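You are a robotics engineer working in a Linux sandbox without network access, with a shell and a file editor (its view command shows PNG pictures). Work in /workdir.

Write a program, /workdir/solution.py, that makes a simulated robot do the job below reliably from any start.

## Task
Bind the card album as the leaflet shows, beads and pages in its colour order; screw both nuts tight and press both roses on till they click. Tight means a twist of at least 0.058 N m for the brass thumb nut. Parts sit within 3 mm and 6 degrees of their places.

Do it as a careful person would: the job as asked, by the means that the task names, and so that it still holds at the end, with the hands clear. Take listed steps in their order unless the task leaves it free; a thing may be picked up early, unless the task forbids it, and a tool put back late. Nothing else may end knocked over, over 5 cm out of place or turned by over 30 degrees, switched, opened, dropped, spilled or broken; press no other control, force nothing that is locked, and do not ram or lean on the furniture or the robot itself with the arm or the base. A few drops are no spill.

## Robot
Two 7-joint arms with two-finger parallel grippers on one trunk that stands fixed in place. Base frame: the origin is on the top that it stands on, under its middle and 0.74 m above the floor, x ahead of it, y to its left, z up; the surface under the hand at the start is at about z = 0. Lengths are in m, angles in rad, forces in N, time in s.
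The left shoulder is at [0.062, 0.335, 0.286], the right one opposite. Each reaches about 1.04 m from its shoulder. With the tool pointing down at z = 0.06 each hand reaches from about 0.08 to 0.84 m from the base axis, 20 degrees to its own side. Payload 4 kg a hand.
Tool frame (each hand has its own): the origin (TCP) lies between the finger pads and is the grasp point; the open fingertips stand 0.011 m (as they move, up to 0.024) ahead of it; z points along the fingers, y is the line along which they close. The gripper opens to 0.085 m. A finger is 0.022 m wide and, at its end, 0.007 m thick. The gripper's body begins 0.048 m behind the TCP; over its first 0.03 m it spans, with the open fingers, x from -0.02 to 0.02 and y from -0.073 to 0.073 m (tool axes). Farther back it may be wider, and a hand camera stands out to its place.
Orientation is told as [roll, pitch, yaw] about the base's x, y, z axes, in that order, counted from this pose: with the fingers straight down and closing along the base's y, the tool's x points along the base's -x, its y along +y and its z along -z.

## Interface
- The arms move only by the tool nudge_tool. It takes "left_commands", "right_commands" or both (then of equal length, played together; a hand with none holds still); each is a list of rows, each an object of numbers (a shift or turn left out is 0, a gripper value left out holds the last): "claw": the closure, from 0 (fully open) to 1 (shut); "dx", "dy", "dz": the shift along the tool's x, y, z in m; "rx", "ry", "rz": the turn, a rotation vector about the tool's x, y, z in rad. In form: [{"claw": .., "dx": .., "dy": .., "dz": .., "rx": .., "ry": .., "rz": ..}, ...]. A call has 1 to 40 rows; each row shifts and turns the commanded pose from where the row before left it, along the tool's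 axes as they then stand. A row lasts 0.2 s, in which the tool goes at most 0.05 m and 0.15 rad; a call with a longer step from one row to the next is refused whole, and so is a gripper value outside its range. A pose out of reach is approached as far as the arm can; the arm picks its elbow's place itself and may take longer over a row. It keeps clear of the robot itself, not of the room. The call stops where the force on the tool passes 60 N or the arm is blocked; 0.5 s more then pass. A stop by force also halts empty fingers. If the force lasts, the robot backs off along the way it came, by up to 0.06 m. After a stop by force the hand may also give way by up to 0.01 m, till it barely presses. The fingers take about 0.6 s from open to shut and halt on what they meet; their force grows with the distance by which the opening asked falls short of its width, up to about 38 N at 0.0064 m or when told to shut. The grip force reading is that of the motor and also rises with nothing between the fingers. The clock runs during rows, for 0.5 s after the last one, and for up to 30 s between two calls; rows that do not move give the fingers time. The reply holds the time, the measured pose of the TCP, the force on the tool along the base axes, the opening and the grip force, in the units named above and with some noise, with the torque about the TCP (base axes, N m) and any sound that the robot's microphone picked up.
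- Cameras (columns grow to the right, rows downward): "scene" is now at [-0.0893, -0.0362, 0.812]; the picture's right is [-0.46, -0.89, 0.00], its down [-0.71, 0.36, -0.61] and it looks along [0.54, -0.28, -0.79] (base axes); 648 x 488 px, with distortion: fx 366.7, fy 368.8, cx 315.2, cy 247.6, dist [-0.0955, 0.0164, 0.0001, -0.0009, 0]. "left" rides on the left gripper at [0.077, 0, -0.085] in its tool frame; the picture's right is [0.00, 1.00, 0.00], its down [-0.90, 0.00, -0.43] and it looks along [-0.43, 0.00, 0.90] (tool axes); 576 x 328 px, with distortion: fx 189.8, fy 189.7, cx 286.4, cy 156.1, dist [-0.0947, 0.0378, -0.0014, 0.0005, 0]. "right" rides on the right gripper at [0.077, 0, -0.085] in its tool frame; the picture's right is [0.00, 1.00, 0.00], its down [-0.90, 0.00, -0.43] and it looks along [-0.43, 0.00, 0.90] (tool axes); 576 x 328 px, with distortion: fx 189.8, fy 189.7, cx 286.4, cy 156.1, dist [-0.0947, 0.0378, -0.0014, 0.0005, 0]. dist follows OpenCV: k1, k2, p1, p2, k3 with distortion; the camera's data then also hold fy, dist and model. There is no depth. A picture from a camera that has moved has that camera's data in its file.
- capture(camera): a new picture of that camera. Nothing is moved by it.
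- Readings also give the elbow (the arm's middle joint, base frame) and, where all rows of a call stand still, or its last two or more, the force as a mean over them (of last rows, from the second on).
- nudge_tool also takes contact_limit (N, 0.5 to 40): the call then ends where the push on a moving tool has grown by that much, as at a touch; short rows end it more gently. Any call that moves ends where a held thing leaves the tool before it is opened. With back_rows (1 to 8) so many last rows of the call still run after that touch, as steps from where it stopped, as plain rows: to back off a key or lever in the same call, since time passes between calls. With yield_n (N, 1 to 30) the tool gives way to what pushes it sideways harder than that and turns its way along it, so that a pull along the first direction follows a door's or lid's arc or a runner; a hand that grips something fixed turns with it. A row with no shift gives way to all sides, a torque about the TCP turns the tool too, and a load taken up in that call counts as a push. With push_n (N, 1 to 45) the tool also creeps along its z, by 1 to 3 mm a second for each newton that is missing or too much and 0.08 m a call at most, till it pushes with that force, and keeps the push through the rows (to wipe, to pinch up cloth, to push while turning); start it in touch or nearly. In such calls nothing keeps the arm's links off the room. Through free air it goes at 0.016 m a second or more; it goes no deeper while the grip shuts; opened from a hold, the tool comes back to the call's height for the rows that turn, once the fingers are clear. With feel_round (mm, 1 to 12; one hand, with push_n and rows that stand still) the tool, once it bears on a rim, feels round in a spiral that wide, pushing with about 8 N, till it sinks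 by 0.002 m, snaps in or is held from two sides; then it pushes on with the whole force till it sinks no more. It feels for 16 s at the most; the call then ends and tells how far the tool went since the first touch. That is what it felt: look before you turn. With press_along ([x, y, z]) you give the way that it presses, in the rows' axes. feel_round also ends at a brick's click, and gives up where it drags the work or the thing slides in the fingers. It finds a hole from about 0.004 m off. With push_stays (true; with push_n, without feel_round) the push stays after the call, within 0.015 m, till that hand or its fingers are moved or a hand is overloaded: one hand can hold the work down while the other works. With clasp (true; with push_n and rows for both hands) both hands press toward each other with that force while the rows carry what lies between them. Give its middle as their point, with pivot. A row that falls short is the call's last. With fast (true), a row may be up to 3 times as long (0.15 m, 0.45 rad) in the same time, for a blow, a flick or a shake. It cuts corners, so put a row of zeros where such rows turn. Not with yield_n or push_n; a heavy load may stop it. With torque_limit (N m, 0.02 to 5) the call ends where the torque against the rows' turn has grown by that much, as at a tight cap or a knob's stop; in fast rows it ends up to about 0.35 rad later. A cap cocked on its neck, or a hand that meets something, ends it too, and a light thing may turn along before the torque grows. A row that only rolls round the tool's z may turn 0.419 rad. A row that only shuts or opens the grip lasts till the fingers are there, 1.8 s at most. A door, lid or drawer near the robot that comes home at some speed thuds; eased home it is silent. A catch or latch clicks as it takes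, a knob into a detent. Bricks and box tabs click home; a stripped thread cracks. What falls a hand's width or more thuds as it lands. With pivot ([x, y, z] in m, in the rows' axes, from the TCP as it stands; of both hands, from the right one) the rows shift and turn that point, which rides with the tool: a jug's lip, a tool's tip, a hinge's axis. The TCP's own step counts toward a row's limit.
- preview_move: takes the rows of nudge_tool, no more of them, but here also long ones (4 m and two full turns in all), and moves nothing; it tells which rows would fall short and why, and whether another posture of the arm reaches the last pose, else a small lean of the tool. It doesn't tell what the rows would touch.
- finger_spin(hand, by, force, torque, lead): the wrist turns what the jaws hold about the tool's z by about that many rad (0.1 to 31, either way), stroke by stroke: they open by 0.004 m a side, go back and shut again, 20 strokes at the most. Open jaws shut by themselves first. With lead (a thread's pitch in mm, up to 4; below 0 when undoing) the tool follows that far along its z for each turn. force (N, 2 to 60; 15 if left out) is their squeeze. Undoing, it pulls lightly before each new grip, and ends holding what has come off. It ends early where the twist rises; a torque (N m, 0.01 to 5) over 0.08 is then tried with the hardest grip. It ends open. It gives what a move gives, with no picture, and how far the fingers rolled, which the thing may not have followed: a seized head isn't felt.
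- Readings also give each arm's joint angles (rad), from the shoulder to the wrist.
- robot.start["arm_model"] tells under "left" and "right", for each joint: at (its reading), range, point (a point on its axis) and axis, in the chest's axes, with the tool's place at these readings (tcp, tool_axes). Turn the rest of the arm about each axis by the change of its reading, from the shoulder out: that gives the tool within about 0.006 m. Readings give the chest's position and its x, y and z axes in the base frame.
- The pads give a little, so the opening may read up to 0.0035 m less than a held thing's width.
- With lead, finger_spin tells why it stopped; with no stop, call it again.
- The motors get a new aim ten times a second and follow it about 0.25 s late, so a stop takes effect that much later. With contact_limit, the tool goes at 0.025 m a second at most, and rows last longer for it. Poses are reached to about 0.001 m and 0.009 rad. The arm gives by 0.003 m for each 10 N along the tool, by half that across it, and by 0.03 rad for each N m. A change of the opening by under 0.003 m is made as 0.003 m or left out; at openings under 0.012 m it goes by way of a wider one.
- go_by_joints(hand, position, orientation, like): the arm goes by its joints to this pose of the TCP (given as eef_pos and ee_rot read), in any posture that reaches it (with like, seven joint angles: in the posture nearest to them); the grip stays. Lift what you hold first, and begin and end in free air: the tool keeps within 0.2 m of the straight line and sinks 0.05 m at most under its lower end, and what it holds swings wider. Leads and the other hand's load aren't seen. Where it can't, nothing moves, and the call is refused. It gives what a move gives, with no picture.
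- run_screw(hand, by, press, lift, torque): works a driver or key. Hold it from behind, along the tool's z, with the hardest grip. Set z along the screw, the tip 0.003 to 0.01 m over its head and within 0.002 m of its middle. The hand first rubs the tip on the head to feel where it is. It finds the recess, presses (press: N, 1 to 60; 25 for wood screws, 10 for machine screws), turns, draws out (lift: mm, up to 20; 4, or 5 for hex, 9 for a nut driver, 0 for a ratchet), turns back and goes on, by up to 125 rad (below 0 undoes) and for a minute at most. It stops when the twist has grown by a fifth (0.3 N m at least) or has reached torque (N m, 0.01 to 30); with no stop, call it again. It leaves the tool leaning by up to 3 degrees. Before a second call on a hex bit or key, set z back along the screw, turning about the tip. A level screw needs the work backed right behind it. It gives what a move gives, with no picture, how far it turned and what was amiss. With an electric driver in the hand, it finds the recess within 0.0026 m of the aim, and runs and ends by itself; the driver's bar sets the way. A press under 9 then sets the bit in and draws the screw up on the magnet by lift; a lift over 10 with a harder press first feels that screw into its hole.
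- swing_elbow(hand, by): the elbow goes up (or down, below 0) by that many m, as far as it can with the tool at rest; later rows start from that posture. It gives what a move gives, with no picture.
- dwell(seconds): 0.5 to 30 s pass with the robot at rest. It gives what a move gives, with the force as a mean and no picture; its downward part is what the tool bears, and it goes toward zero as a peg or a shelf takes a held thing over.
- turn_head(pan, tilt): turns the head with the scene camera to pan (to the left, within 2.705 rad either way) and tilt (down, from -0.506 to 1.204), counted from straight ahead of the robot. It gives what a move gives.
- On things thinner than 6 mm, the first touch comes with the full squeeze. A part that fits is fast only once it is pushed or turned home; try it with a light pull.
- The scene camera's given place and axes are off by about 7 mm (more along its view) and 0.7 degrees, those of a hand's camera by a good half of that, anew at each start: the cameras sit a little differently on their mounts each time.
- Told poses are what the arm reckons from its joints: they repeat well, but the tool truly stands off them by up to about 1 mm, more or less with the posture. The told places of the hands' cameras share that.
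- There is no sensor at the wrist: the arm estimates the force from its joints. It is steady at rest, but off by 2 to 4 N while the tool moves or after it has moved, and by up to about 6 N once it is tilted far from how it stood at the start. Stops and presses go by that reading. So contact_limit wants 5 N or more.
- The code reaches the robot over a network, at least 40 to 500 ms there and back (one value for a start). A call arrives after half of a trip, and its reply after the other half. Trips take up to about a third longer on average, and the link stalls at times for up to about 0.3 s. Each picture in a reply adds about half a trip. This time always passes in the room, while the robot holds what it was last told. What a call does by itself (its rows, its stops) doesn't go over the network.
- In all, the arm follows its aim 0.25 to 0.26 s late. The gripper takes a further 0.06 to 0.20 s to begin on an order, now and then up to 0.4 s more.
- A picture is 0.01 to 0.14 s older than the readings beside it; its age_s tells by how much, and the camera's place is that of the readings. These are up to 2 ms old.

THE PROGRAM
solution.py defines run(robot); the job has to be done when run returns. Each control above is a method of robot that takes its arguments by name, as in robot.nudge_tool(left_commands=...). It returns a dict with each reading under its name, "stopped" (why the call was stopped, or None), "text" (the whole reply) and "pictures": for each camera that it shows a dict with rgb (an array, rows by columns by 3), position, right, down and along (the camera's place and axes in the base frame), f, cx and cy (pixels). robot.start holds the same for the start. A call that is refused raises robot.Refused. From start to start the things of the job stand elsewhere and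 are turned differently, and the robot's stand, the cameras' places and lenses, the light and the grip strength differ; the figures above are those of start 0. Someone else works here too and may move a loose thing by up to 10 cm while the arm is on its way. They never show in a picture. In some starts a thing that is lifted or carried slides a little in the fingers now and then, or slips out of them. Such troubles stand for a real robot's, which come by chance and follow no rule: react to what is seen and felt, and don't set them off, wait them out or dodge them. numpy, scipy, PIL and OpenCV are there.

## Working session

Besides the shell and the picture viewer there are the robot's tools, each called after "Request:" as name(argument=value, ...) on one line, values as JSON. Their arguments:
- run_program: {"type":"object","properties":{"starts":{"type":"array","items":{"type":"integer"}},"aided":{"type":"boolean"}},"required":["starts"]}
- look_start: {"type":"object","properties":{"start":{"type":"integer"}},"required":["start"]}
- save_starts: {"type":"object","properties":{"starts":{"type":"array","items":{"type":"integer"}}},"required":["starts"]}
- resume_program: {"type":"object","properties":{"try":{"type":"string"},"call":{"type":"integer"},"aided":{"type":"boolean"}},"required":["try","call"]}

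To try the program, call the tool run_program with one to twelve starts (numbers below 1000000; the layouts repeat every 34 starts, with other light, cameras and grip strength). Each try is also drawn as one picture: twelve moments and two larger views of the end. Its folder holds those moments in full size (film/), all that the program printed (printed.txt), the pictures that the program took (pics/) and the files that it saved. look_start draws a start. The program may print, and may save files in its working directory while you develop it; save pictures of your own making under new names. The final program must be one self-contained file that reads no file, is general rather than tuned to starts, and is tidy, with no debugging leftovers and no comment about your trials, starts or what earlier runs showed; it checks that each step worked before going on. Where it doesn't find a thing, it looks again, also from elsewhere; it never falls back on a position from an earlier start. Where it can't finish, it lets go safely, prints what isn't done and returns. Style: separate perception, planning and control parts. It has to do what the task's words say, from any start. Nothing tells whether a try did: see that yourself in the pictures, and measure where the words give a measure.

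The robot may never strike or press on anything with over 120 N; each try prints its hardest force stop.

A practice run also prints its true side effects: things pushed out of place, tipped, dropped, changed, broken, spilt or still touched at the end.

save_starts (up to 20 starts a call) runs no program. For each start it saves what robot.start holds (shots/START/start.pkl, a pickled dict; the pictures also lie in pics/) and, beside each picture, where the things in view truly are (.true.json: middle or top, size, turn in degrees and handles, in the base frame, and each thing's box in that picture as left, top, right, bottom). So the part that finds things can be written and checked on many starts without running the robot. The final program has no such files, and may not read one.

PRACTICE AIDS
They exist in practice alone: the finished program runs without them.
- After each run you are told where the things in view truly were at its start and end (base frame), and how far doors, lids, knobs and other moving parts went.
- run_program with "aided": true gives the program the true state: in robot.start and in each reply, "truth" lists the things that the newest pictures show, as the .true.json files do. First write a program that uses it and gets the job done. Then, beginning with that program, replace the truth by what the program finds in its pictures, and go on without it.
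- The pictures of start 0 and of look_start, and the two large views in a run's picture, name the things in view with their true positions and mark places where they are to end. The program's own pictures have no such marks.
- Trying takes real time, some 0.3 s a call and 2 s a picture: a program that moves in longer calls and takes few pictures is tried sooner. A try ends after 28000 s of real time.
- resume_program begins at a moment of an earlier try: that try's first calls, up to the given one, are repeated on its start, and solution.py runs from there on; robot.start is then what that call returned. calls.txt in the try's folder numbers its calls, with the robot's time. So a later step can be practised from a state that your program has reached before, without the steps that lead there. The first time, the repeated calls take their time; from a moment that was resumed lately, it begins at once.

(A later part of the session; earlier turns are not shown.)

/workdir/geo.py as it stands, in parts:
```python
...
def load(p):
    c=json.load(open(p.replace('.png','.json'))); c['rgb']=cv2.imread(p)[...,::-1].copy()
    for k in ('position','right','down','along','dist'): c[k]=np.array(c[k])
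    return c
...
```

Request:
run_program(starts=[702,709,711,680,681,686,688,689,690,696,697,703])

```text
start 702: the program ran to its end; ended at 1646 s after 626 calls; force stops 0; side effects: none; picture: runs/029_start702/film.png
truly, at the start (base frame, m): album back cover middle [0.525, -0.146, 0.044], turned 66.0 degrees; spacer bead middle [0.681, -0.049, 0.011], turned -131.0 degrees; spacer bead middle [0.741, -0.328, 0.011], turned -149.0 degrees; album page middle [0.887, -0.119, 0.012], turned 115.0 degrees; spacer bead middle [0.678, -0.161, 0.011], turned -1.0 degrees; spacer bead middle [0.318, -0.23, 0.011], turned -151.0 degrees; album page middle [0.205, -0.281, 0.012], turned 14.0 degrees; spacer bead middle [0.449, -0.038, 0.011], turned -175.0 degrees; spacer bead middle [0.743, -0.23, 0.011], turned -6.0 degrees; album page middle [0.289, -0.11, 0.012], turned 0.0 degrees; spacer bead middle [0.396, -0.376, 0.011], turned -146.0 degrees; spacer bead middle [0.668, -0.371, 0.011], turned -68.0 degrees; album page middle [0.836, -0.278, 0.012], turned -3.0 degrees; spacer bead middle [0.595, -0.319, 0.011], turned 23.0 degrees; spacer bead middle [0.677, -0.2, 0.011], turned -18.0 degrees; album front cover middle [0.51, -0.334, 0.013], turned 90.0 degrees
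truly, at the end (base frame, m): album back cover middle [0.521, -0.149, 0.044], turned 63.0 degrees; spacer bead middle [0.532, -0.21, 0.041], turned -108.0 degrees; spacer bead middle [0.467, -0.178, 0.066], turned -156.0 degrees; album page middle [0.522, -0.15, 0.027], turned 63.0 degrees; spacer bead middle [0.531, -0.21, 0.028], turned 6.0 degrees; spacer bead middle [0.467, -0.178, 0.028], turned -147.0 degrees; album page middle [0.522, -0.149, 0.04], turned 63.0 degrees; spacer bead middle [0.532, -0.21, 0.016], turned 178.0 degrees; spacer bead middle [0.531, -0.21, 0.066], turned -12.0 degrees; album page middle [0.522, -0.15, 0.052], turned 63.0 degrees; spacer bead middle [0.531, -0.21, 0.053], turned -152.0 degrees; spacer bead middle [0.467, -0.178, 0.053], turned -74.0 degrees; album page middle [0.522, -0.15, 0.065], turned 63.0 degrees; spacer bead middle [0.467, -0.178, 0.041], turned 76.0 degrees; spacer bead middle [0.467, -0.178, 0.016], turned -25.0 degrees; album front cover middle [0.521, -0.15, 0.077], turned 64.0 degrees
The album is bound: both nuts came tight and both roses clicked.

start 709: the program ran to its end; ended at 1194 s after 556 calls; force stops 0; side effects: none; picture: runs/029_start709/film.png
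truly, at the start (base frame, m): album back cover middle [0.581, -0.153, 0.044], turned -90.0 degrees; spacer bead middle [0.462, -0.125, 0.011], turned -93.0 degrees; spacer bead middle [0.71, -0.207, 0.011], turned -178.0 degrees; album page middle [0.865, -0.087, 0.012], turned 67.0 degrees; spacer bead middle [0.741, -0.169, 0.011], turned -148.0 degrees; spacer bead middle [0.353, -0.264, 0.011], turned -163.0 degrees; album page middle [0.207, -0.284, 0.012], turned 41.0 degrees; spacer bead middle [0.481, -0.065, 0.011], turned -153.0 degrees; spacer bead middle [0.739, -0.347, 0.011], turned -168.0 degrees; album page middle [0.285, -0.115, 0.012], turned 1.0 degrees; spacer bead middle [0.377, -0.202, 0.011], turned 44.0 degrees; spacer bead middle [0.667, -0.266, 0.011], turned 2.0 degrees; album page middle [0.835, -0.275, 0.012], turned -2.0 degrees; spacer bead middle [0.396, -0.256, 0.011], turned -160.0 degrees; spacer bead middle [0.466, -0.195, 0.011], turned -118.0 degrees; album front cover middle [0.56, -0.31, 0.013], turned 1.0 degrees
truly, at the end (base frame, m): album back cover middle [0.578, -0.152, 0.044], turned -99.0 degrees; spacer bead middle [0.55, -0.098, 0.016], turned -103.0 degrees; spacer bead middle [0.622, -0.108, 0.041], turned 174.0 degrees; album page middle [0.579, -0.153, 0.027], turned -99.0 degrees; spacer bead middle [0.621, -0.108, 0.053], turned -165.0 degrees; album page middle [0.579, -0.152, 0.04], turned -98.0 degrees; spacer bead middle [0.55, -0.098, 0.041], turned -166.0 degrees; spacer bead middle [0.622, -0.109, 0.066], turned -176.0 degrees; album page middle [0.579, -0.153, 0.052], turned -99.0 degrees; spacer bead middle [0.551, -0.098, 0.053], turned 46.0 degrees; spacer bead middle [0.55, -0.098, 0.028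], turned -6.0 degrees; album page middle [0.579, -0.153, 0.065], turned -99.0 degrees; spacer bead middle [0.551, -0.098, 0.066], turned -168.0 degrees; spacer bead middle [0.622, -0.109, 0.016], turned -123.0 degrees; album front cover middle [0.579, -0.153, 0.078], turned -99.0 degrees; brass thumb nut middle [0.622, -0.108, 0.081], turned -31.0 degrees
The album is bound: both nuts came tight and both roses clicked.

start 711: the program ran to its end; ended at 1562 s after 668 calls; force stops 0; side effects: none; picture: runs/029_start711/film.png
truly, at the start (base frame, m): album back cover middle [0.485, -0.166, 0.044], turned 89.0 degrees; spacer bead middle [0.431, -0.011, 0.008], turned 173.0 degrees; spacer bead middle [0.782, -0.361, 0.011], turned -42.0 degrees; album page middle [0.798, -0.055, 0.012], turned -164.0 degrees; spacer bead middle [0.629, -0.377, 0.011], turned 80.0 degrees; spacer bead middle [0.191, -0.373, 0.011], turned 32.0 degrees; album page middle [0.196, -0.281, 0.012], turned -2.0 degrees; spacer bead middle [0.329, -0.132, 0.011], turned 128.0 degrees; spacer bead middle [0.742, -0.337, 0.011], turned 143.0 degrees; album page middle [0.194, -0.121, 0.012], turned 2.0 degrees; spacer bead middle [0.37, -0.25, 0.011], turned 12.0 degrees; spacer bead middle [0.303, -0.266, 0.011], turned 82.0 degrees; album page middle [0.779, -0.24, 0.012], turned -95.0 degrees; spacer bead middle [0.573, -0.254, 0.011], turned 67.0 degrees; spacer bead middle [0.289, -0.181, 0.011], turned -24.0 degrees; album front cover middle [0.472, -0.313, 0.013], turned 2.0 degrees
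truly, at the end (base frame, m): album back cover middle [0.489, -0.166, 0.044], turned 84.0 degrees; spacer bead middle [0.448, -0.212, 0.066], turned -29.0 degrees; spacer bead middle [0.52, -0.219, 0.066], turned -47.0 degrees; album page middle [0.489, -0.166, 0.027], turned 85.0 degrees; spacer bead middle [0.52, -0.219, 0.053], turned 64.0 degrees; album page middle [0.489, -0.166, 0.04], turned 84.0 degrees; spacer bead middle [0.448, -0.212, 0.016], turned 121.0 degrees; spacer bead middle [0.448, -0.212, 0.041], turned 138.0 degrees; album page middle [0.489, -0.165, 0.052], turned 85.0 degrees; spacer bead middle [0.52, -0.219, 0.028], turned 8.0 degrees; album page middle [0.489, -0.166, 0.065], turned 85.0 degrees; spacer bead middle [0.52, -0.219, 0.016], turned 61.0 degrees; album front cover middle [0.489, -0.166, 0.077], turned 85.0 degrees; brass thumb nut middle [0.52, -0.219, 0.081], turned 135.0 degrees; brass thumb nut middle [0.448, -0.212, 0.081], turned -150.0 degrees; snap-on rose middle [0.527, -0.132, 0.081], turned -30.0 degrees
The album is bound: both nuts came tight and both roses clicked.

start 680: the program ran to its end; ended at 1314 s after 568 calls; force stops 0; side effects: none; picture: runs/029_start680/film.png
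truly, at the start (base frame, m): album back cover middle [0.56, -0.15, 0.044], turned 0.0 degrees; spacer bead middle [0.522, -0.04, 0.011], turned 46.0 degrees; spacer bead middle [0.673, -0.388, 0.005], turned -113.0 degrees; album page middle [0.803, -0.091, 0.012], turned -47.0 degrees; spacer bead middle [0.794, -0.364, 0.011], turned -126.0 degrees; spacer bead middle [0.383, -0.358, 0.011], turned -155.0 degrees; album page middle [0.27, -0.329, 0.012], turned 59.0 degrees; spacer bead middle [0.423, -0.022, 0.011], turned 118.0 degrees; spacer bead middle [0.68, -0.171, 0.011], turned -171.0 degrees; album page middle [0.281, -0.137, 0.012], turned -159.0 degrees; spacer bead middle [0.448, -0.343, 0.011], turned -100.0 degrees; spacer bead middle [0.706, -0.353, 0.011], turned 132.0 degrees; album page middle [0.89, -0.298, 0.012], turned 7.0 degrees; spacer bead middle [0.684, -0.253, 0.011], turned 177.0 degrees; spacer bead middle [0.381, -0.291, 0.011], turned -86.0 degrees; album front cover middle [0.56, -0.31, 0.013], turned 1.0 degrees
truly, at the end (base frame, m): album back cover middle [0.562, -0.152, 0.044], turned 1.0 degrees; spacer bead middle [0.511, -0.117, 0.016], turned 137.0 degrees; spacer bead middle [0.511, -0.117, 0.066], turned -101.0 degrees; album page middle [0.562, -0.152, 0.027], turned 1.0 degrees; spacer bead middle [0.511, -0.117, 0.053], turned -125.0 degrees; spacer bead middle [0.513, -0.189, 0.053], turned -141.0 degrees; album page middle [0.562, -0.152, 0.04], turned 1.0 degrees; spacer bead middle [0.513, -0.189, 0.066], turned 118.0 degrees; spacer bead middle [0.513, -0.189, 0.016], turned -169.0 degrees; album page middle [0.562, -0.151, 0.052], turned 2.0 degrees; spacer bead middle [0.513, -0.189, 0.028], turned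 -100.0 degrees; spacer bead middle [0.511, -0.117, 0.028], turned 135.0 degrees; album page middle [0.562, -0.152, 0.065], turned 1.0 degrees; spacer bead middle [0.513, -0.189, 0.041], turned 177.0 degrees; spacer bead middle [0.511, -0.117, 0.041], turned -86.0 degrees; album front cover middle [0.562, -0.152, 0.077], turned 1.0 degrees
The album is bound: both nuts came tight and both roses clicked.

start 681: the program ran to its end; ended at 1411 s after 566 calls; force stops 0; side effects: none; picture: runs/029_start681/film.png
truly, at the start (base frame, m): album back cover middle [0.56, -0.15, 0.044], turned 0.0 degrees; spacer bead middle [0.525, -0.048, 0.011], turned -25.0 degrees; spacer bead middle [0.667, -0.346, 0.011], turned -180.0 degrees; album page middle [0.89, -0.06, 0.012], turned -33.0 degrees; spacer bead middle [0.69, -0.388, 0.008], turned -83.0 degrees; spacer bead middle [0.397, -0.385, 0.009], turned -131.0 degrees; album page middle [0.294, -0.298, 0.012], turned 172.0 degrees; spacer bead middle [0.458, -0.076, 0.011], turned -65.0 degrees; spacer bead middle [0.742, -0.33, 0.011], turned -169.0 degrees; album page middle [0.285, -0.115, 0.012], turned 1.0 degrees; spacer bead middle [0.408, -0.25, 0.011], turned -161.0 degrees; spacer bead middle [0.446, -0.252, 0.011], turned -114.0 degrees; album page middle [0.902, -0.281, 0.012], turned 179.0 degrees; spacer bead middle [0.423, -0.344, 0.011], turned -75.0 degrees; spacer bead middle [0.452, -0.39, 0.005], turned 56.0 degrees; album front cover middle [0.56, -0.31, 0.013], turned 1.0 degrees
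truly, at the end (base frame, m): album back cover middle [0.555, -0.153, 0.044], turned 0.0 degrees; spacer bead middle [0.504, -0.117, 0.016], turned -98.0 degrees; spacer bead middle [0.505, -0.19, 0.041], turned 179.0 degrees; album page middle [0.554, -0.153, 0.027], turned 0.0 degrees; spacer bead middle [0.504, -0.118, 0.053], turned -72.0 degrees; spacer bead middle [0.505, -0.19, 0.053], turned -113.0 degrees; album page middle [0.555, -0.153, 0.04], turned 1.0 degrees; spacer bead middle [0.505, -0.19, 0.016], turned -65.0 degrees; spacer bead middle [0.505, -0.19, 0.066], turned -168.0 degrees; album page middle [0.555, -0.153, 0.052], turned 1.0 degrees; spacer bead middle [0.505, -0.118, 0.028], turned -131.0 degrees; spacer bead middle [0.505, -0.19, 0.028], turned -112.0 degrees; album page middle [0.555, -0.153, 0.065], turned 0.0 degrees; spacer bead middle [0.504, -0.117, 0.041], turned -75.0 degrees; spacer bead middle [0.505, -0.118, 0.066], turned 67.0 degrees; album front cover middle [0.555, -0.153, 0.077], turned 1.0 degrees
The album is bound: both nuts came tight and both roses clicked.

start 686: the program ran to its end; ended at 1177 s after 557 calls; force stops 0; side effects: none; picture: runs/029_start686/film.png
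truly, at the start (base frame, m): album back cover middle [0.56, -0.15, 0.044], turned 0.0 degrees; spacer bead middle [0.649, -0.096, 0.011], turned -122.0 degrees; spacer bead middle [0.8, -0.375, 0.011], turned 144.0 degrees; album page middle [0.887, -0.062, 0.012], turned 117.0 degrees; spacer bead middle [0.748, -0.291, 0.011], turned 161.0 degrees; spacer bead middle [0.4, -0.318, 0.011], turned -2.0 degrees; album page middle [0.232, -0.277, 0.012], turned -37.0 degrees; spacer bead middle [0.704, -0.01, 0.005], turned -89.0 degrees; spacer bead middle [0.747, -0.252, 0.011], turned 66.0 degrees; album page middle [0.287, -0.087, 0.012], turned 157.0 degrees; spacer bead middle [0.389, -0.247, 0.011], turned -56.0 degrees; spacer bead middle [0.652, -0.193, 0.011], turned -38.0 degrees; album page middle [0.835, -0.241, 0.012], turned -91.0 degrees; spacer bead middle [0.628, -0.345, 0.011], turned 50.0 degrees; spacer bead middle [0.428, -0.204, 0.011], turned -6.0 degrees; album front cover middle [0.505, -0.326, 0.013], turned -173.0 degrees
truly, at the end (base frame, m): album back cover middle [0.557, -0.151, 0.044], turned -6.0 degrees; spacer bead middle [0.503, -0.181, 0.041], turned -176.0 degrees; spacer bead middle [0.504, -0.181, 0.066], turned 139.0 degrees; album page middle [0.557, -0.15, 0.027], turned -6.0 degrees; spacer bead middle [0.511, -0.11, 0.053], turned 152.0 degrees; spacer bead middle [0.503, -0.181, 0.053], turned -9.0 degrees; album page middle [0.557, -0.151, 0.04], turned -6.0 degrees; spacer bead middle [0.511, -0.11, 0.066], turned -105.0 degrees; spacer bead middle [0.511, -0.109, 0.041], turned 60.0 degrees; album page middle [0.557, -0.15, 0.052], turned -6.0 degrees; spacer bead middle [0.511, -0.109, 0.028], turned -63.0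 degrees; spacer bead middle [0.503, -0.18, 0.028], turned -45.0 degrees; album page middle [0.557, -0.151, 0.065], turned -6.0 degrees; spacer bead middle [0.511, -0.109, 0.016], turned 43.0 degrees; spacer bead middle [0.503, -0.181, 0.016], turned -13.0 degrees; album front cover middle [0.557, -0.15, 0.077], turned -6.0 degrees
The album is bound: both nuts came tight and both roses clicked.

start 688: the program ran to its end; ended at 1610 s after 672 calls; force stops 0; side effects: none; picture: runs/029_start688/film.png
truly, at the start (base frame, m): album back cover middle [0.56, -0.15, 0.044], turned 0.0 degrees; spacer bead middle [0.58, -0.048, 0.011], turned 170.0 degrees; spacer bead middle [0.647, -0.361, 0.011], turned 162.0 degrees; album page middle [0.9, -0.054, 0.012], turned -87.0 degrees; spacer bead middle [0.463, -0.217, 0.011], turned 164.0 degrees; spacer bead middle [0.378, -0.335, 0.011], turned -6.0 degrees; album page middle [0.198, -0.314, 0.011], turned -86.0 degrees; spacer bead middle [0.662, -0.06, 0.011], turned -84.0 degrees; spacer bead middle [0.452, -0.283, 0.011], turned -67.0 degrees; album page middle [0.285, -0.115, 0.012], turned 1.0 degrees; spacer bead middle [0.24, -0.027, 0.011], turned 66.0 degrees; spacer bead middle [0.412, -0.25, 0.011], turned 81.0 degrees; album page middle [0.879, -0.22, 0.012], turned -136.0 degrees; spacer bead middle [0.293, -0.371, 0.011], turned -26.0 degrees; spacer bead middle [0.716, -0.206, 0.011], turned -117.0 degrees; album front cover middle [0.556, -0.292, 0.013], turned -97.0 degrees
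truly, at the end (base frame, m): album back cover middle [0.559, -0.15, 0.044], turned -6.0 degrees; spacer bead middle [0.506, -0.18, 0.016], turned 163.0 degrees; spacer bead middle [0.506, -0.18, 0.066], turned 153.0 degrees; album page middle [0.56, -0.15, 0.027], turned -6.0 degrees; spacer bead middle [0.506, -0.18, 0.028], turned 156.0 degrees; spacer bead middle [0.506, -0.18, 0.053], turned -12.0 degrees; album page middle [0.559, -0.15, 0.04], turned -6.0 degrees; spacer bead middle [0.514, -0.109, 0.041], turned -74.0 degrees; album page middle [0.559, -0.15, 0.052], turned -6.0 degrees; spacer bead middle [0.514, -0.109, 0.053], turned 61.0 degrees; spacer bead middle [0.514, -0.109, 0.028], turned 60.0 degrees; album page middle [0.559, -0.15, 0.065], turned -6.0 degrees; spacer bead middle [0.514, -0.109, 0.066], turned -29.0 degrees; spacer bead middle [0.506, -0.18, 0.041], turned -117.0 degrees; album front cover middle [0.56, -0.15, 0.077], turned -6.0 degrees; brass thumb nut middle [0.505, -0.18, 0.081], turned 129.0 degrees
The album is bound: both nuts came tight and both roses clicked.

start 689: the program ran to its end; ended at 1139 s after 550 calls; force stops 0; side effects: none; picture: runs/029_start689/film.png
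truly, at the start (base frame, m): album back cover middle [0.56, -0.15, 0.044], turned 0.0 degrees; spacer bead middle [0.423, -0.015, 0.009], turned -93.0 degrees; spacer bead middle [0.696, -0.371, 0.011], turned 160.0 degrees; album page middle [0.839, -0.091, 0.012], turned -82.0 degrees; spacer bead middle [0.703, -0.191, 0.011], turned 95.0 degrees; spacer bead middle [0.423, -0.338, 0.011], turned -117.0 degrees; album page middle [0.202, -0.278, 0.012], turned -110.0 degrees; spacer bead middle [0.402, -0.079, 0.011], turned 126.0 degrees; spacer bead middle [0.716, -0.27, 0.011], turned -160.0 degrees; album page middle [0.285, -0.115, 0.012], turned 1.0 degrees; spacer bead middle [0.388, -0.21, 0.011], turned 34.0 degrees; spacer bead middle [0.651, -0.203, 0.011], turned 86.0 degrees; album page middle [0.85, -0.25, 0.012], turned 103.0 degrees; spacer bead middle [0.652, -0.27, 0.011], turned -139.0 degrees; spacer bead middle [0.384, -0.334, 0.011], turned -144.0 degrees; album front cover middle [0.56, -0.31, 0.013], turned 1.0 degrees
truly, at the end (base frame, m): album back cover middle [0.56, -0.148, 0.044], turned -1.0 degrees; spacer bead middle [0.511, -0.111, 0.066], turned -104.0 degrees; spacer bead middle [0.51, -0.183, 0.066], turned 158.0 degrees; album page middle [0.56, -0.148, 0.027], turned -1.0 degrees; spacer bead middle [0.511, -0.111, 0.053], turned -115.0 degrees; album page middle [0.561, -0.147, 0.04], turned -1.0 degrees; spacer bead middle [0.511, -0.111, 0.016], turned 126.0 degrees; spacer bead middle [0.51, -0.183, 0.041], turned -159.0 degrees; album page middle [0.561, -0.147, 0.052], turned -1.0 degrees; spacer bead middle [0.51, -0.183, 0.053], turned 23.0 degrees; spacer bead middle [0.51, -0.182, 0.028], turned 85.0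 degrees; album page middle [0.561, -0.148, 0.065], turned -1.0 degrees; spacer bead middle [0.51, -0.182, 0.016], turned -141.0 degrees; spacer bead middle [0.511, -0.111, 0.041], turned -145.0 degrees; album front cover middle [0.561, -0.148, 0.077], turned -1.0 degrees; brass thumb nut middle [0.509, -0.183, 0.081], turned -19.0 degrees
The album is bound: both nuts came tight and both roses clicked.

start 690: the program ran to its end; ended at 440 s after 231 calls; force stops 0; side effects: none; picture: runs/029_start690/film.png
truly, at the start (base frame, m): album back cover middle [0.57, -0.152, 0.044], turned -1.0 degrees; spacer bead middle [0.418, -0.072, 0.011], turned 53.0 degrees; spacer bead middle [0.728, -0.383, 0.011], turned -88.0 degrees; album page middle [0.887, -0.07, 0.012], turned 137.0 degrees; spacer bead middle [0.469, -0.303, 0.011], turned -19.0 degrees; album page middle [0.267, -0.312, 0.012], turned 58.0 degrees; spacer bead middle [0.385, -0.026, 0.011], turned -38.0 degrees; spacer bead middle [0.746, -0.349, 0.011], turned 65.0 degrees; album page middle [0.296, -0.112, 0.012], turned 0.0 degrees; spacer bead middle [0.396, -0.189, 0.011], turned -92.0 degrees; spacer bead middle [0.429, -0.359, 0.011], turned -75.0 degrees; album page middle [0.888, -0.259, 0.012], turned -40.0 degrees; spacer bead middle [0.444, -0.204, 0.011], turned 142.0 degrees; spacer bead middle [0.452, -0.26, 0.011], turned -20.0 degrees; album front cover middle [0.567, -0.312, 0.013], turned 0.0 degrees; brass thumb nut middle [0.699, -0.064, 0.013], turned -57.0 degrees
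truly, at the end (base frame, m): album back cover middle [0.571, -0.152, 0.044], turned -1.0 degrees; spacer bead middle [0.418, -0.072, 0.011], turned 53.0 degrees; spacer bead middle [0.728, -0.383, 0.011], turned -88.0 degrees; album page middle [0.571, -0.152, 0.027], turned -1.0 degrees; spacer bead middle [0.521, -0.116, 0.028], turned -22.0 degrees; album page middle [0.557, -0.084, 0.052], turned -119.0 degrees; spacer bead middle [0.385, -0.026, 0.011], turned -38.0 degrees; spacer bead middle [0.746, -0.349, 0.011], turned 65.0 degrees; album page middle [0.296, -0.112, 0.012], turned 0.0 degrees; spacer bead middle [0.52, -0.187, 0.028], turned -93.0 degrees; spacer bead middle [0.429, -0.359, 0.011], turned -75.0 degrees; album page middle [0.888, -0.259, 0.012], turned -40.0 degrees; spacer bead middle [0.521, -0.187, 0.016], turned 142.0 degrees; spacer bead middle [0.521, -0.116, 0.016], turned -26.0 degrees; album front cover middle [0.567, -0.312, 0.013], turned 0.0 degrees; brass thumb nut middle [0.699, -0.064, 0.013], turned -57.0 degrees
Not finished, as no blue page could be taken. Not done: blue page, pink bead, pink bead, yellow page, white bead, white bead, purple page, pink bead, pink bead, front cover, nut, nut, rose, rose.

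start 696: the program ran to its end; ended at 1363 s after 628 calls; force stops 0; side effects: none; picture: runs/029_start696/film.png
truly, at the start (base frame, m): album back cover middle [0.563, -0.154, 0.044], turned -2.0 degrees; spacer bead middle [0.642, -0.036, 0.011], turned 42.0 degrees; spacer bead middle [0.659, -0.28, 0.011], turned -59.0 degrees; album page middle [0.873, -0.116, 0.012], turned -45.0 degrees; spacer bead middle [0.65, -0.21, 0.011], turned -140.0 degrees; spacer bead middle [0.406, -0.392, 0.008], turned 5.0 degrees; album page middle [0.248, -0.32, 0.012], turned 81.0 degrees; spacer bead middle [0.599, -0.057, 0.011], turned -147.0 degrees; spacer bead middle [0.718, -0.292, 0.011], turned 90.0 degrees; album page middle [0.289, -0.111, 0.012], turned -1.0 degrees; spacer bead middle [0.448, -0.235, 0.011], turned 90.0 degrees; spacer bead middle [0.406, -0.336, 0.011], turned 114.0 degrees; album page middle [0.834, -0.287, 0.012], turned -4.0 degrees; spacer bead middle [0.657, -0.174, 0.011], turned 20.0 degrees; spacer bead middle [0.356, -0.39, 0.008], turned 170.0 degrees; album front cover middle [0.558, -0.314, 0.013], turned -1.0 degrees
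truly, at the end (base frame, m): album back cover middle [0.559, -0.151, 0.044], turned 1.0 degrees; spacer bead middle [0.51, -0.188, 0.041], turned 43.0 degrees; spacer bead middle [0.509, -0.116, 0.041], turned -57.0 degrees; album page middle [0.559, -0.151, 0.027], turned 1.0 degrees; spacer bead middle [0.51, -0.187, 0.028], turned -139.0 degrees; spacer bead middle [0.509, -0.116, 0.053], turned 15.0 degrees; album page middle [0.56, -0.151, 0.04], turned 1.0 degrees; spacer bead middle [0.509, -0.116, 0.016], turned -148.0 degrees; spacer bead middle [0.51, -0.188, 0.066], turned 91.0 degrees; album page middle [0.56, -0.151, 0.052], turned 1.0 degrees; spacer bead middle [0.509, -0.116, 0.028], turned 93.0 degrees; spacer bead middle [0.51, -0.188, 0.053], turned 114.0 degrees; album page middle [0.56, -0.151, 0.065], turned 1.0 degrees; spacer bead middle [0.51, -0.188, 0.016], turned -10.0 degrees; spacer bead middle [0.509, -0.116, 0.066], turned -101.0 degrees; album front cover middle [0.56, -0.151, 0.077], turned 1.0 degrees
The album is bound: both nuts came tight and both roses clicked.

start 697: the program ran to its end; ended at 1371 s after 613 calls; force stops 0; side effects: none; picture: runs/029_start697/film.png
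truly, at the start (base frame, m): album back cover middle [0.56, -0.15, 0.044], turned 0.0 degrees; spacer bead middle [0.617, -0.058, 0.011], turned -180.0 degrees; spacer bead middle [0.711, -0.244, 0.011], turned -48.0 degrees; album page middle [0.898, -0.077, 0.012], turned 16.0 degrees; spacer bead middle [0.658, -0.254, 0.011], turned 44.0 degrees; spacer bead middle [0.368, -0.292, 0.011], turned 113.0 degrees; album page middle [0.232, -0.279, 0.012], turned -126.0 degrees; spacer bead middle [0.382, -0.066, 0.011], turned 27.0 degrees; spacer bead middle [0.737, -0.187, 0.011], turned -48.0 degrees; album page middle [0.285, -0.115, 0.012], turned 1.0 degrees; spacer bead middle [0.44, -0.16, 0.011], turned 0.0 degrees; spacer bead middle [0.677, -0.338, 0.011], turned -153.0 degrees; album page middle [0.826, -0.299, 0.012], turned 169.0 degrees; spacer bead middle [0.363, -0.365, 0.011], turned 60.0 degrees; spacer bead middle [0.648, -0.194, 0.011], turned 108.0 degrees; album front cover middle [0.56, -0.31, 0.013], turned 1.0 degrees
truly, at the end (base frame, m): album back cover middle [0.558, -0.15, 0.044], turned -1.0 degrees; spacer bead middle [0.509, -0.113, 0.016], turned 180.0 degrees; spacer bead middle [0.507, -0.185, 0.041], turned -50.0 degrees; album page middle [0.558, -0.15, 0.027], turned -1.0 degrees; spacer bead middle [0.509, -0.113, 0.028], turned 43.0 degrees; spacer bead middle [0.509, -0.113, 0.053], turned 112.0 degrees; album page middle [0.558, -0.15, 0.04], turned -1.0 degrees; spacer bead middle [0.507, -0.185, 0.066], turned 25.0 degrees; album page middle [0.558, -0.15, 0.052], turned -1.0 degrees; spacer bead middle [0.507, -0.184, 0.028], turned -1.0 degrees; spacer bead middle [0.507, -0.185, 0.053], turned -154.0 degrees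; album page middle [0.558, -0.15, 0.065], turned -1.0 degrees; spacer bead middle [0.508, -0.113, 0.066], turned 59.0 degrees; spacer bead middle [0.507, -0.185, 0.016], turned 108.0 degrees; album front cover middle [0.558, -0.15, 0.077], turned -1.0 degrees; brass thumb nut middle [0.509, -0.113, 0.081], turned -38.0 degrees
The album is bound: both nuts came tight and both roses clicked.

start 703: the program ran to its end; ended at 1255 s after 609 calls; force stops 0; side effects: none; picture: runs/029_start703/film.png
truly, at the start (base frame, m): album back cover middle [0.56, -0.15, 0.044], turned 0.0 degrees; spacer bead middle [0.406, -0.087, 0.011], turned 94.0 degrees; spacer bead middle [0.686, -0.2, 0.011], turned 137.0 degrees; album page middle [0.848, -0.094, 0.012], turned 133.0 degrees; spacer bead middle [0.745, -0.306, 0.011], turned -131.0 degrees; spacer bead middle [0.389, -0.195, 0.011], turned 0.0 degrees; album page middle [0.275, -0.293, 0.012], turned -92.0 degrees; spacer bead middle [0.59, -0.056, 0.011], turned 156.0 degrees; spacer bead middle [0.717, -0.239, 0.011], turned -88.0 degrees; album page middle [0.285, -0.115, 0.012], turned 1.0 degrees; spacer bead middle [0.461, -0.294, 0.011], turned -68.0 degrees; spacer bead middle [0.7, -0.308, 0.011], turned -118.0 degrees; album page middle [0.863, -0.296, 0.012], turned -3.0 degrees; spacer bead middle [0.423, -0.25, 0.011], turned 176.0 degrees; spacer bead middle [0.462, -0.221, 0.011], turned -159.0 degrees; album front cover middle [0.56, -0.31, 0.013], turned 1.0 degrees
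truly, at the end (base frame, m): album back cover middle [0.56, -0.153, 0.044], turned -9.0 degrees; spacer bead middle [0.517, -0.11, 0.041], turned 85.0 degrees; spacer bead middle [0.505, -0.181, 0.041], turned 128.0 degrees; album page middle [0.56, -0.154, 0.027], turned -9.0 degrees; spacer bead middle [0.517, -0.11, 0.053], turned -139.0 degrees; spacer bead middle [0.517, -0.11, 0.028], turned -10.0 degrees; album page middle [0.56, -0.153, 0.04], turned -9.0 degrees; spacer bead middle [0.505, -0.181, 0.016], turned 148.0 degrees; spacer bead middle [0.517, -0.11, 0.066], turned -96.0 degrees; album page middle [0.56, -0.153, 0.052], turned -9.0 degrees; spacer bead middle [0.505, -0.181, 0.028], turned -77.0 degrees; spacer bead middle [0.505, -0.181, 0.053], turned -97.0 degrees; album page middle [0.561, -0.153, 0.065], turned -9.0 degrees; spacer bead middle [0.505, -0.181, 0.066], turned 167.0 degrees; spacer bead middle [0.516, -0.11, 0.016], turned -167.0 degrees; album front cover middle [0.561, -0.154, 0.077], turned -9.0 degrees
The album is bound: both nuts came tight and both roses clicked.
```

```bash
cd /workdir; cp solution.py /tmp/final_029.py; rm -rf src_029; cp -r src src_029; cmp solution.py runs/029_start690/solution.py && echo same; python - <<'E'
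import glob,json,numpy as np,os,cv2
fs=sorted(glob.glob('/workdir/runs/029_start690/pics/*_right.png')); print([os.path.basename(f)[:3] for f in fs])
E
sed -n 95,175p runs/029_start690/calls.txt | tr '\n' ';'
```

```text
same
['000', '005', '007', '009', '012', '014', '017', '019', '022', '028', '030', '032', '038', '050', '053', '055', '061', '074', '077', '079', '092', '094', '101', '103', '106', '110', '115', '118', '120', '126', '136', '138', '140', '146', '156', '158', '161', '172', '174', '181', '183', '185', '187', '190', '192', '194', '196', '199', '201', '203', '205', '208', '210', '212', '218', '220', '222', '224', '226', '229', '231', '233', '235', '237', '240', '242', '244', '246', '248', '251', '253', '255', '257', '259', '262', '264', '266', '268']
95 175.4 s capture;96 177.1 s nudge_tool;97 177.2 s capture;98 179.1 s nudge_tool;99 180.4 s nudge_tool;100 181.8 s nudge_tool;101 183.4 s nudge_tool;102 183.7 s capture;103 184.8 s nudge_tool;104 186.0 s nudge_tool;105 191.2 s nudge_tool;106 192.0 s nudge_tool;107 195.0 s nudge_tool;108 196.2 s nudge_tool;109 197.5 s nudge_tool;110 199.0 s nudge_tool;111 199.1 s capture;112 201.6 s nudge_tool;113 201.7 s capture;114 203.5 s nudge_tool;115 203.7 s capture;116 205.6 s nudge_tool;117 206.8 s nudge_tool;118 208.3 s nudge_tool;119 210.3 s nudge_tool;120 210.4 s capture;121 211.5 s nudge_tool;122 212.8 s nudge_tool;123 218.0 s nudge_tool;124 218.8 s nudge_tool;125 221.8 s nudge_tool;126 223.2 s nudge_tool;127 224.5 s nudge_tool;128 225.7 s nudge_tool;129 225.8 s capture;130 229.0 s nudge_tool;131 229.1 s capture;132 231.8 s nudge_tool;133 231.9 s capture;134 233.8 s nudge_tool;135 235.2 s nudge_tool;136 236.6 s nudge_tool;137 239.3 s nudge_tool;138 240.7 s nudge_tool;139 242.3 s nudge_tool;140 243.7 s nudge_tool;141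 252.9 s nudge_tool;142 253.7 s nudge_tool;143 254.0 s capture;144 256.4 s nudge_tool;145 256.6 s capture;146 258.5 s nudge_tool;147 259.9 s nudge_tool;148 261.3 s nudge_tool;149 266.0 s nudge_tool;150 269.9 s nudge_tool;151 270.0 s capture;152 272.6 s nudge_tool;153 272.8 s capture;154 275.6 s nudge_tool;155 275.7 s capture;156 280.6 s nudge_tool;157 280.7 s capture;158 286.4 s nudge_tool;159 286.5 s capture;160 289.0 s nudge_tool;161 289.1 s capture;162 292.1 s nudge_tool;163 292.2 s capture;164 299.3 s nudge_tool;165 299.4 s capture;166 302.5 s nudge_tool;167 302.6 s capture;168 305.2 s nudge_tool;169 305.3 s capture;170 308.2 s nudge_tool;171 308.4 s capture;172 313.1 s nudge_tool;173 313.2 s capture;174 318.9 s nudge_tool;175 319.0 s capture;
```

View /workdir/runs/029_start690/film.png

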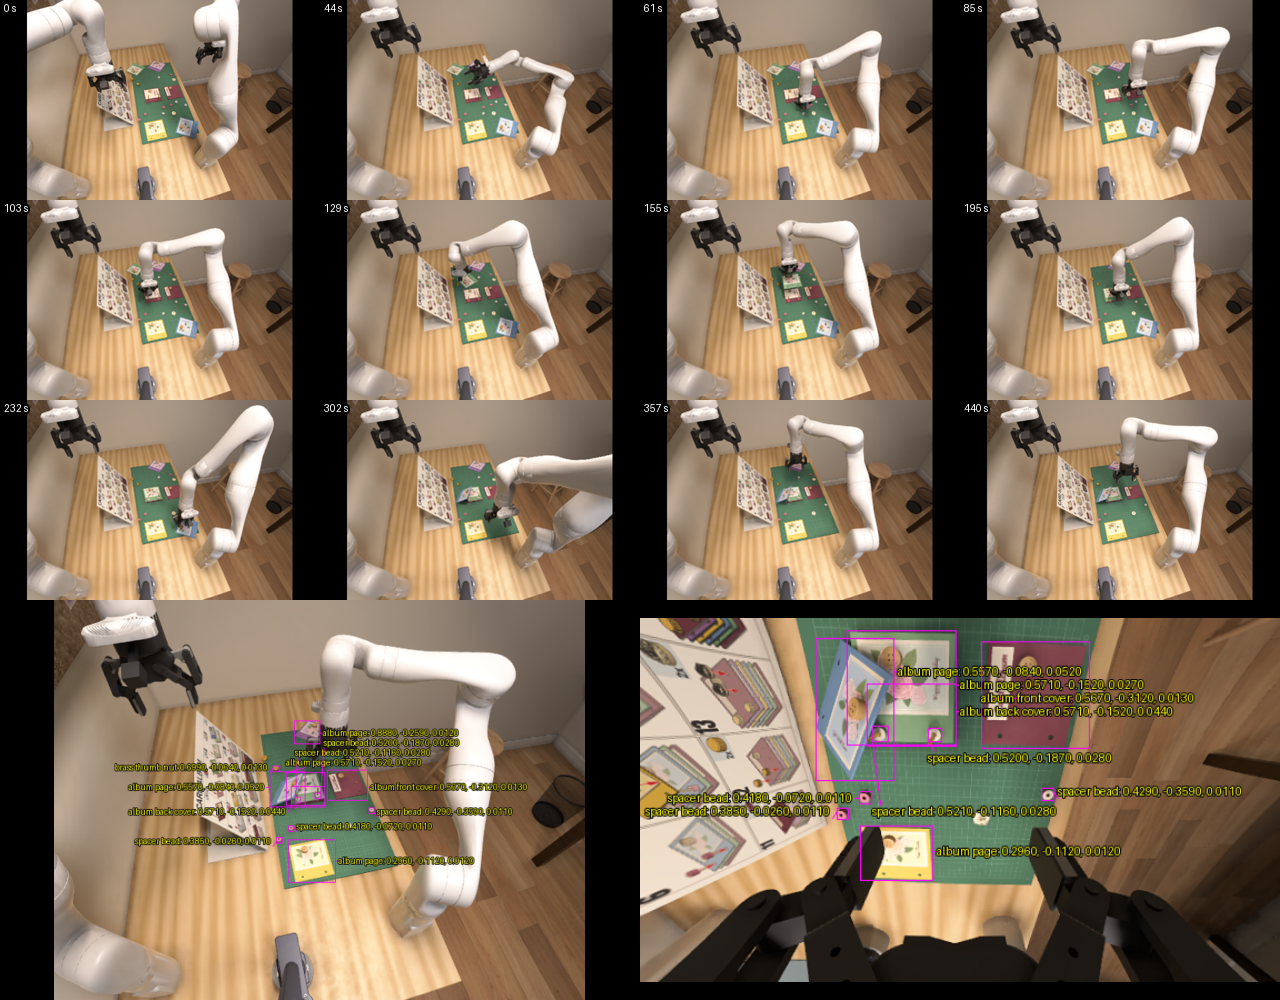

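```bash
cd /workdir; python - <<'E'
import glob,json,numpy as np,os,cv2
d='/workdir/runs/029_start690/pics/'
ims=[]
for n in (156,158,161,172,174,181,183,185,187,192,194,203):
    j=json.load(open(d+f'{n:03d}_right.json')); print(n,j['position'],j['right'],j['along'])
    im=cv2.imread(d+f'{n:03d}_right.png'); cv2.putText(im,str(n),(5,20),0,.6,(0,255,255),2); ims.append(im)
cv2.imwrite('o.png',np.vstack([np.hstack(ims[i:i+3]) for i in range(0,12,3)]))
E
```

```text
156 [0.5302, -0.1385, 0.2149] [0.0104, 0.9999, -0.0031] [0.4284, -0.0073, -0.9036]
158 [0.2503, -0.3121, 0.2276] [0.0002, 1.0, -0.0053] [0.2629, -0.0052, -0.9649]
161 [0.213, -0.2754, 0.1555] [0.0012, 1.0, -0.003] [0.266, -0.0032, -0.964]
172 [0.417, -0.226, 0.2144] [-0.9783, 0.2071, -0.0008] [0.0895, 0.4191, -0.9035]
174 [0.4066, -0.212, 0.1413] [-0.9782, 0.2077, 0.0003] [0.0886, 0.4193, -0.9035]
181 [0.1854, -0.1836, 0.2838] [-0.0022, 1.0, -0.0022] [0.431, -0.001, -0.9024]
183 [0.3462, -0.1926, 0.2548] [-0.0019, 1.0, -0.0015] [0.4302, -0.0006, -0.9027]
185 [0.5054, -0.1923, 0.2544] [-0.002, 1.0, -0.0018] [0.4295, -0.0008, -0.9031]
187 [0.5626, -0.0851, 0.2348] [1.0, -0.0004, 0.0009] [0.0006, -0.4304, -0.9027]
192 [0.749, -0.1913, 0.2554] [0.0167, -0.9999, 0.0013] [-0.4299, -0.0083, -0.9029]
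194 [0.5891, -0.192, 0.2553] [0.0165, -0.9999, 0.0016] [-0.4297, -0.0085, -0.9029]
203 [0.4798, -0.2231, 0.2551] [0.0007, 1.0, -0.0012] [0.4282, -0.0015, -0.9037]
```

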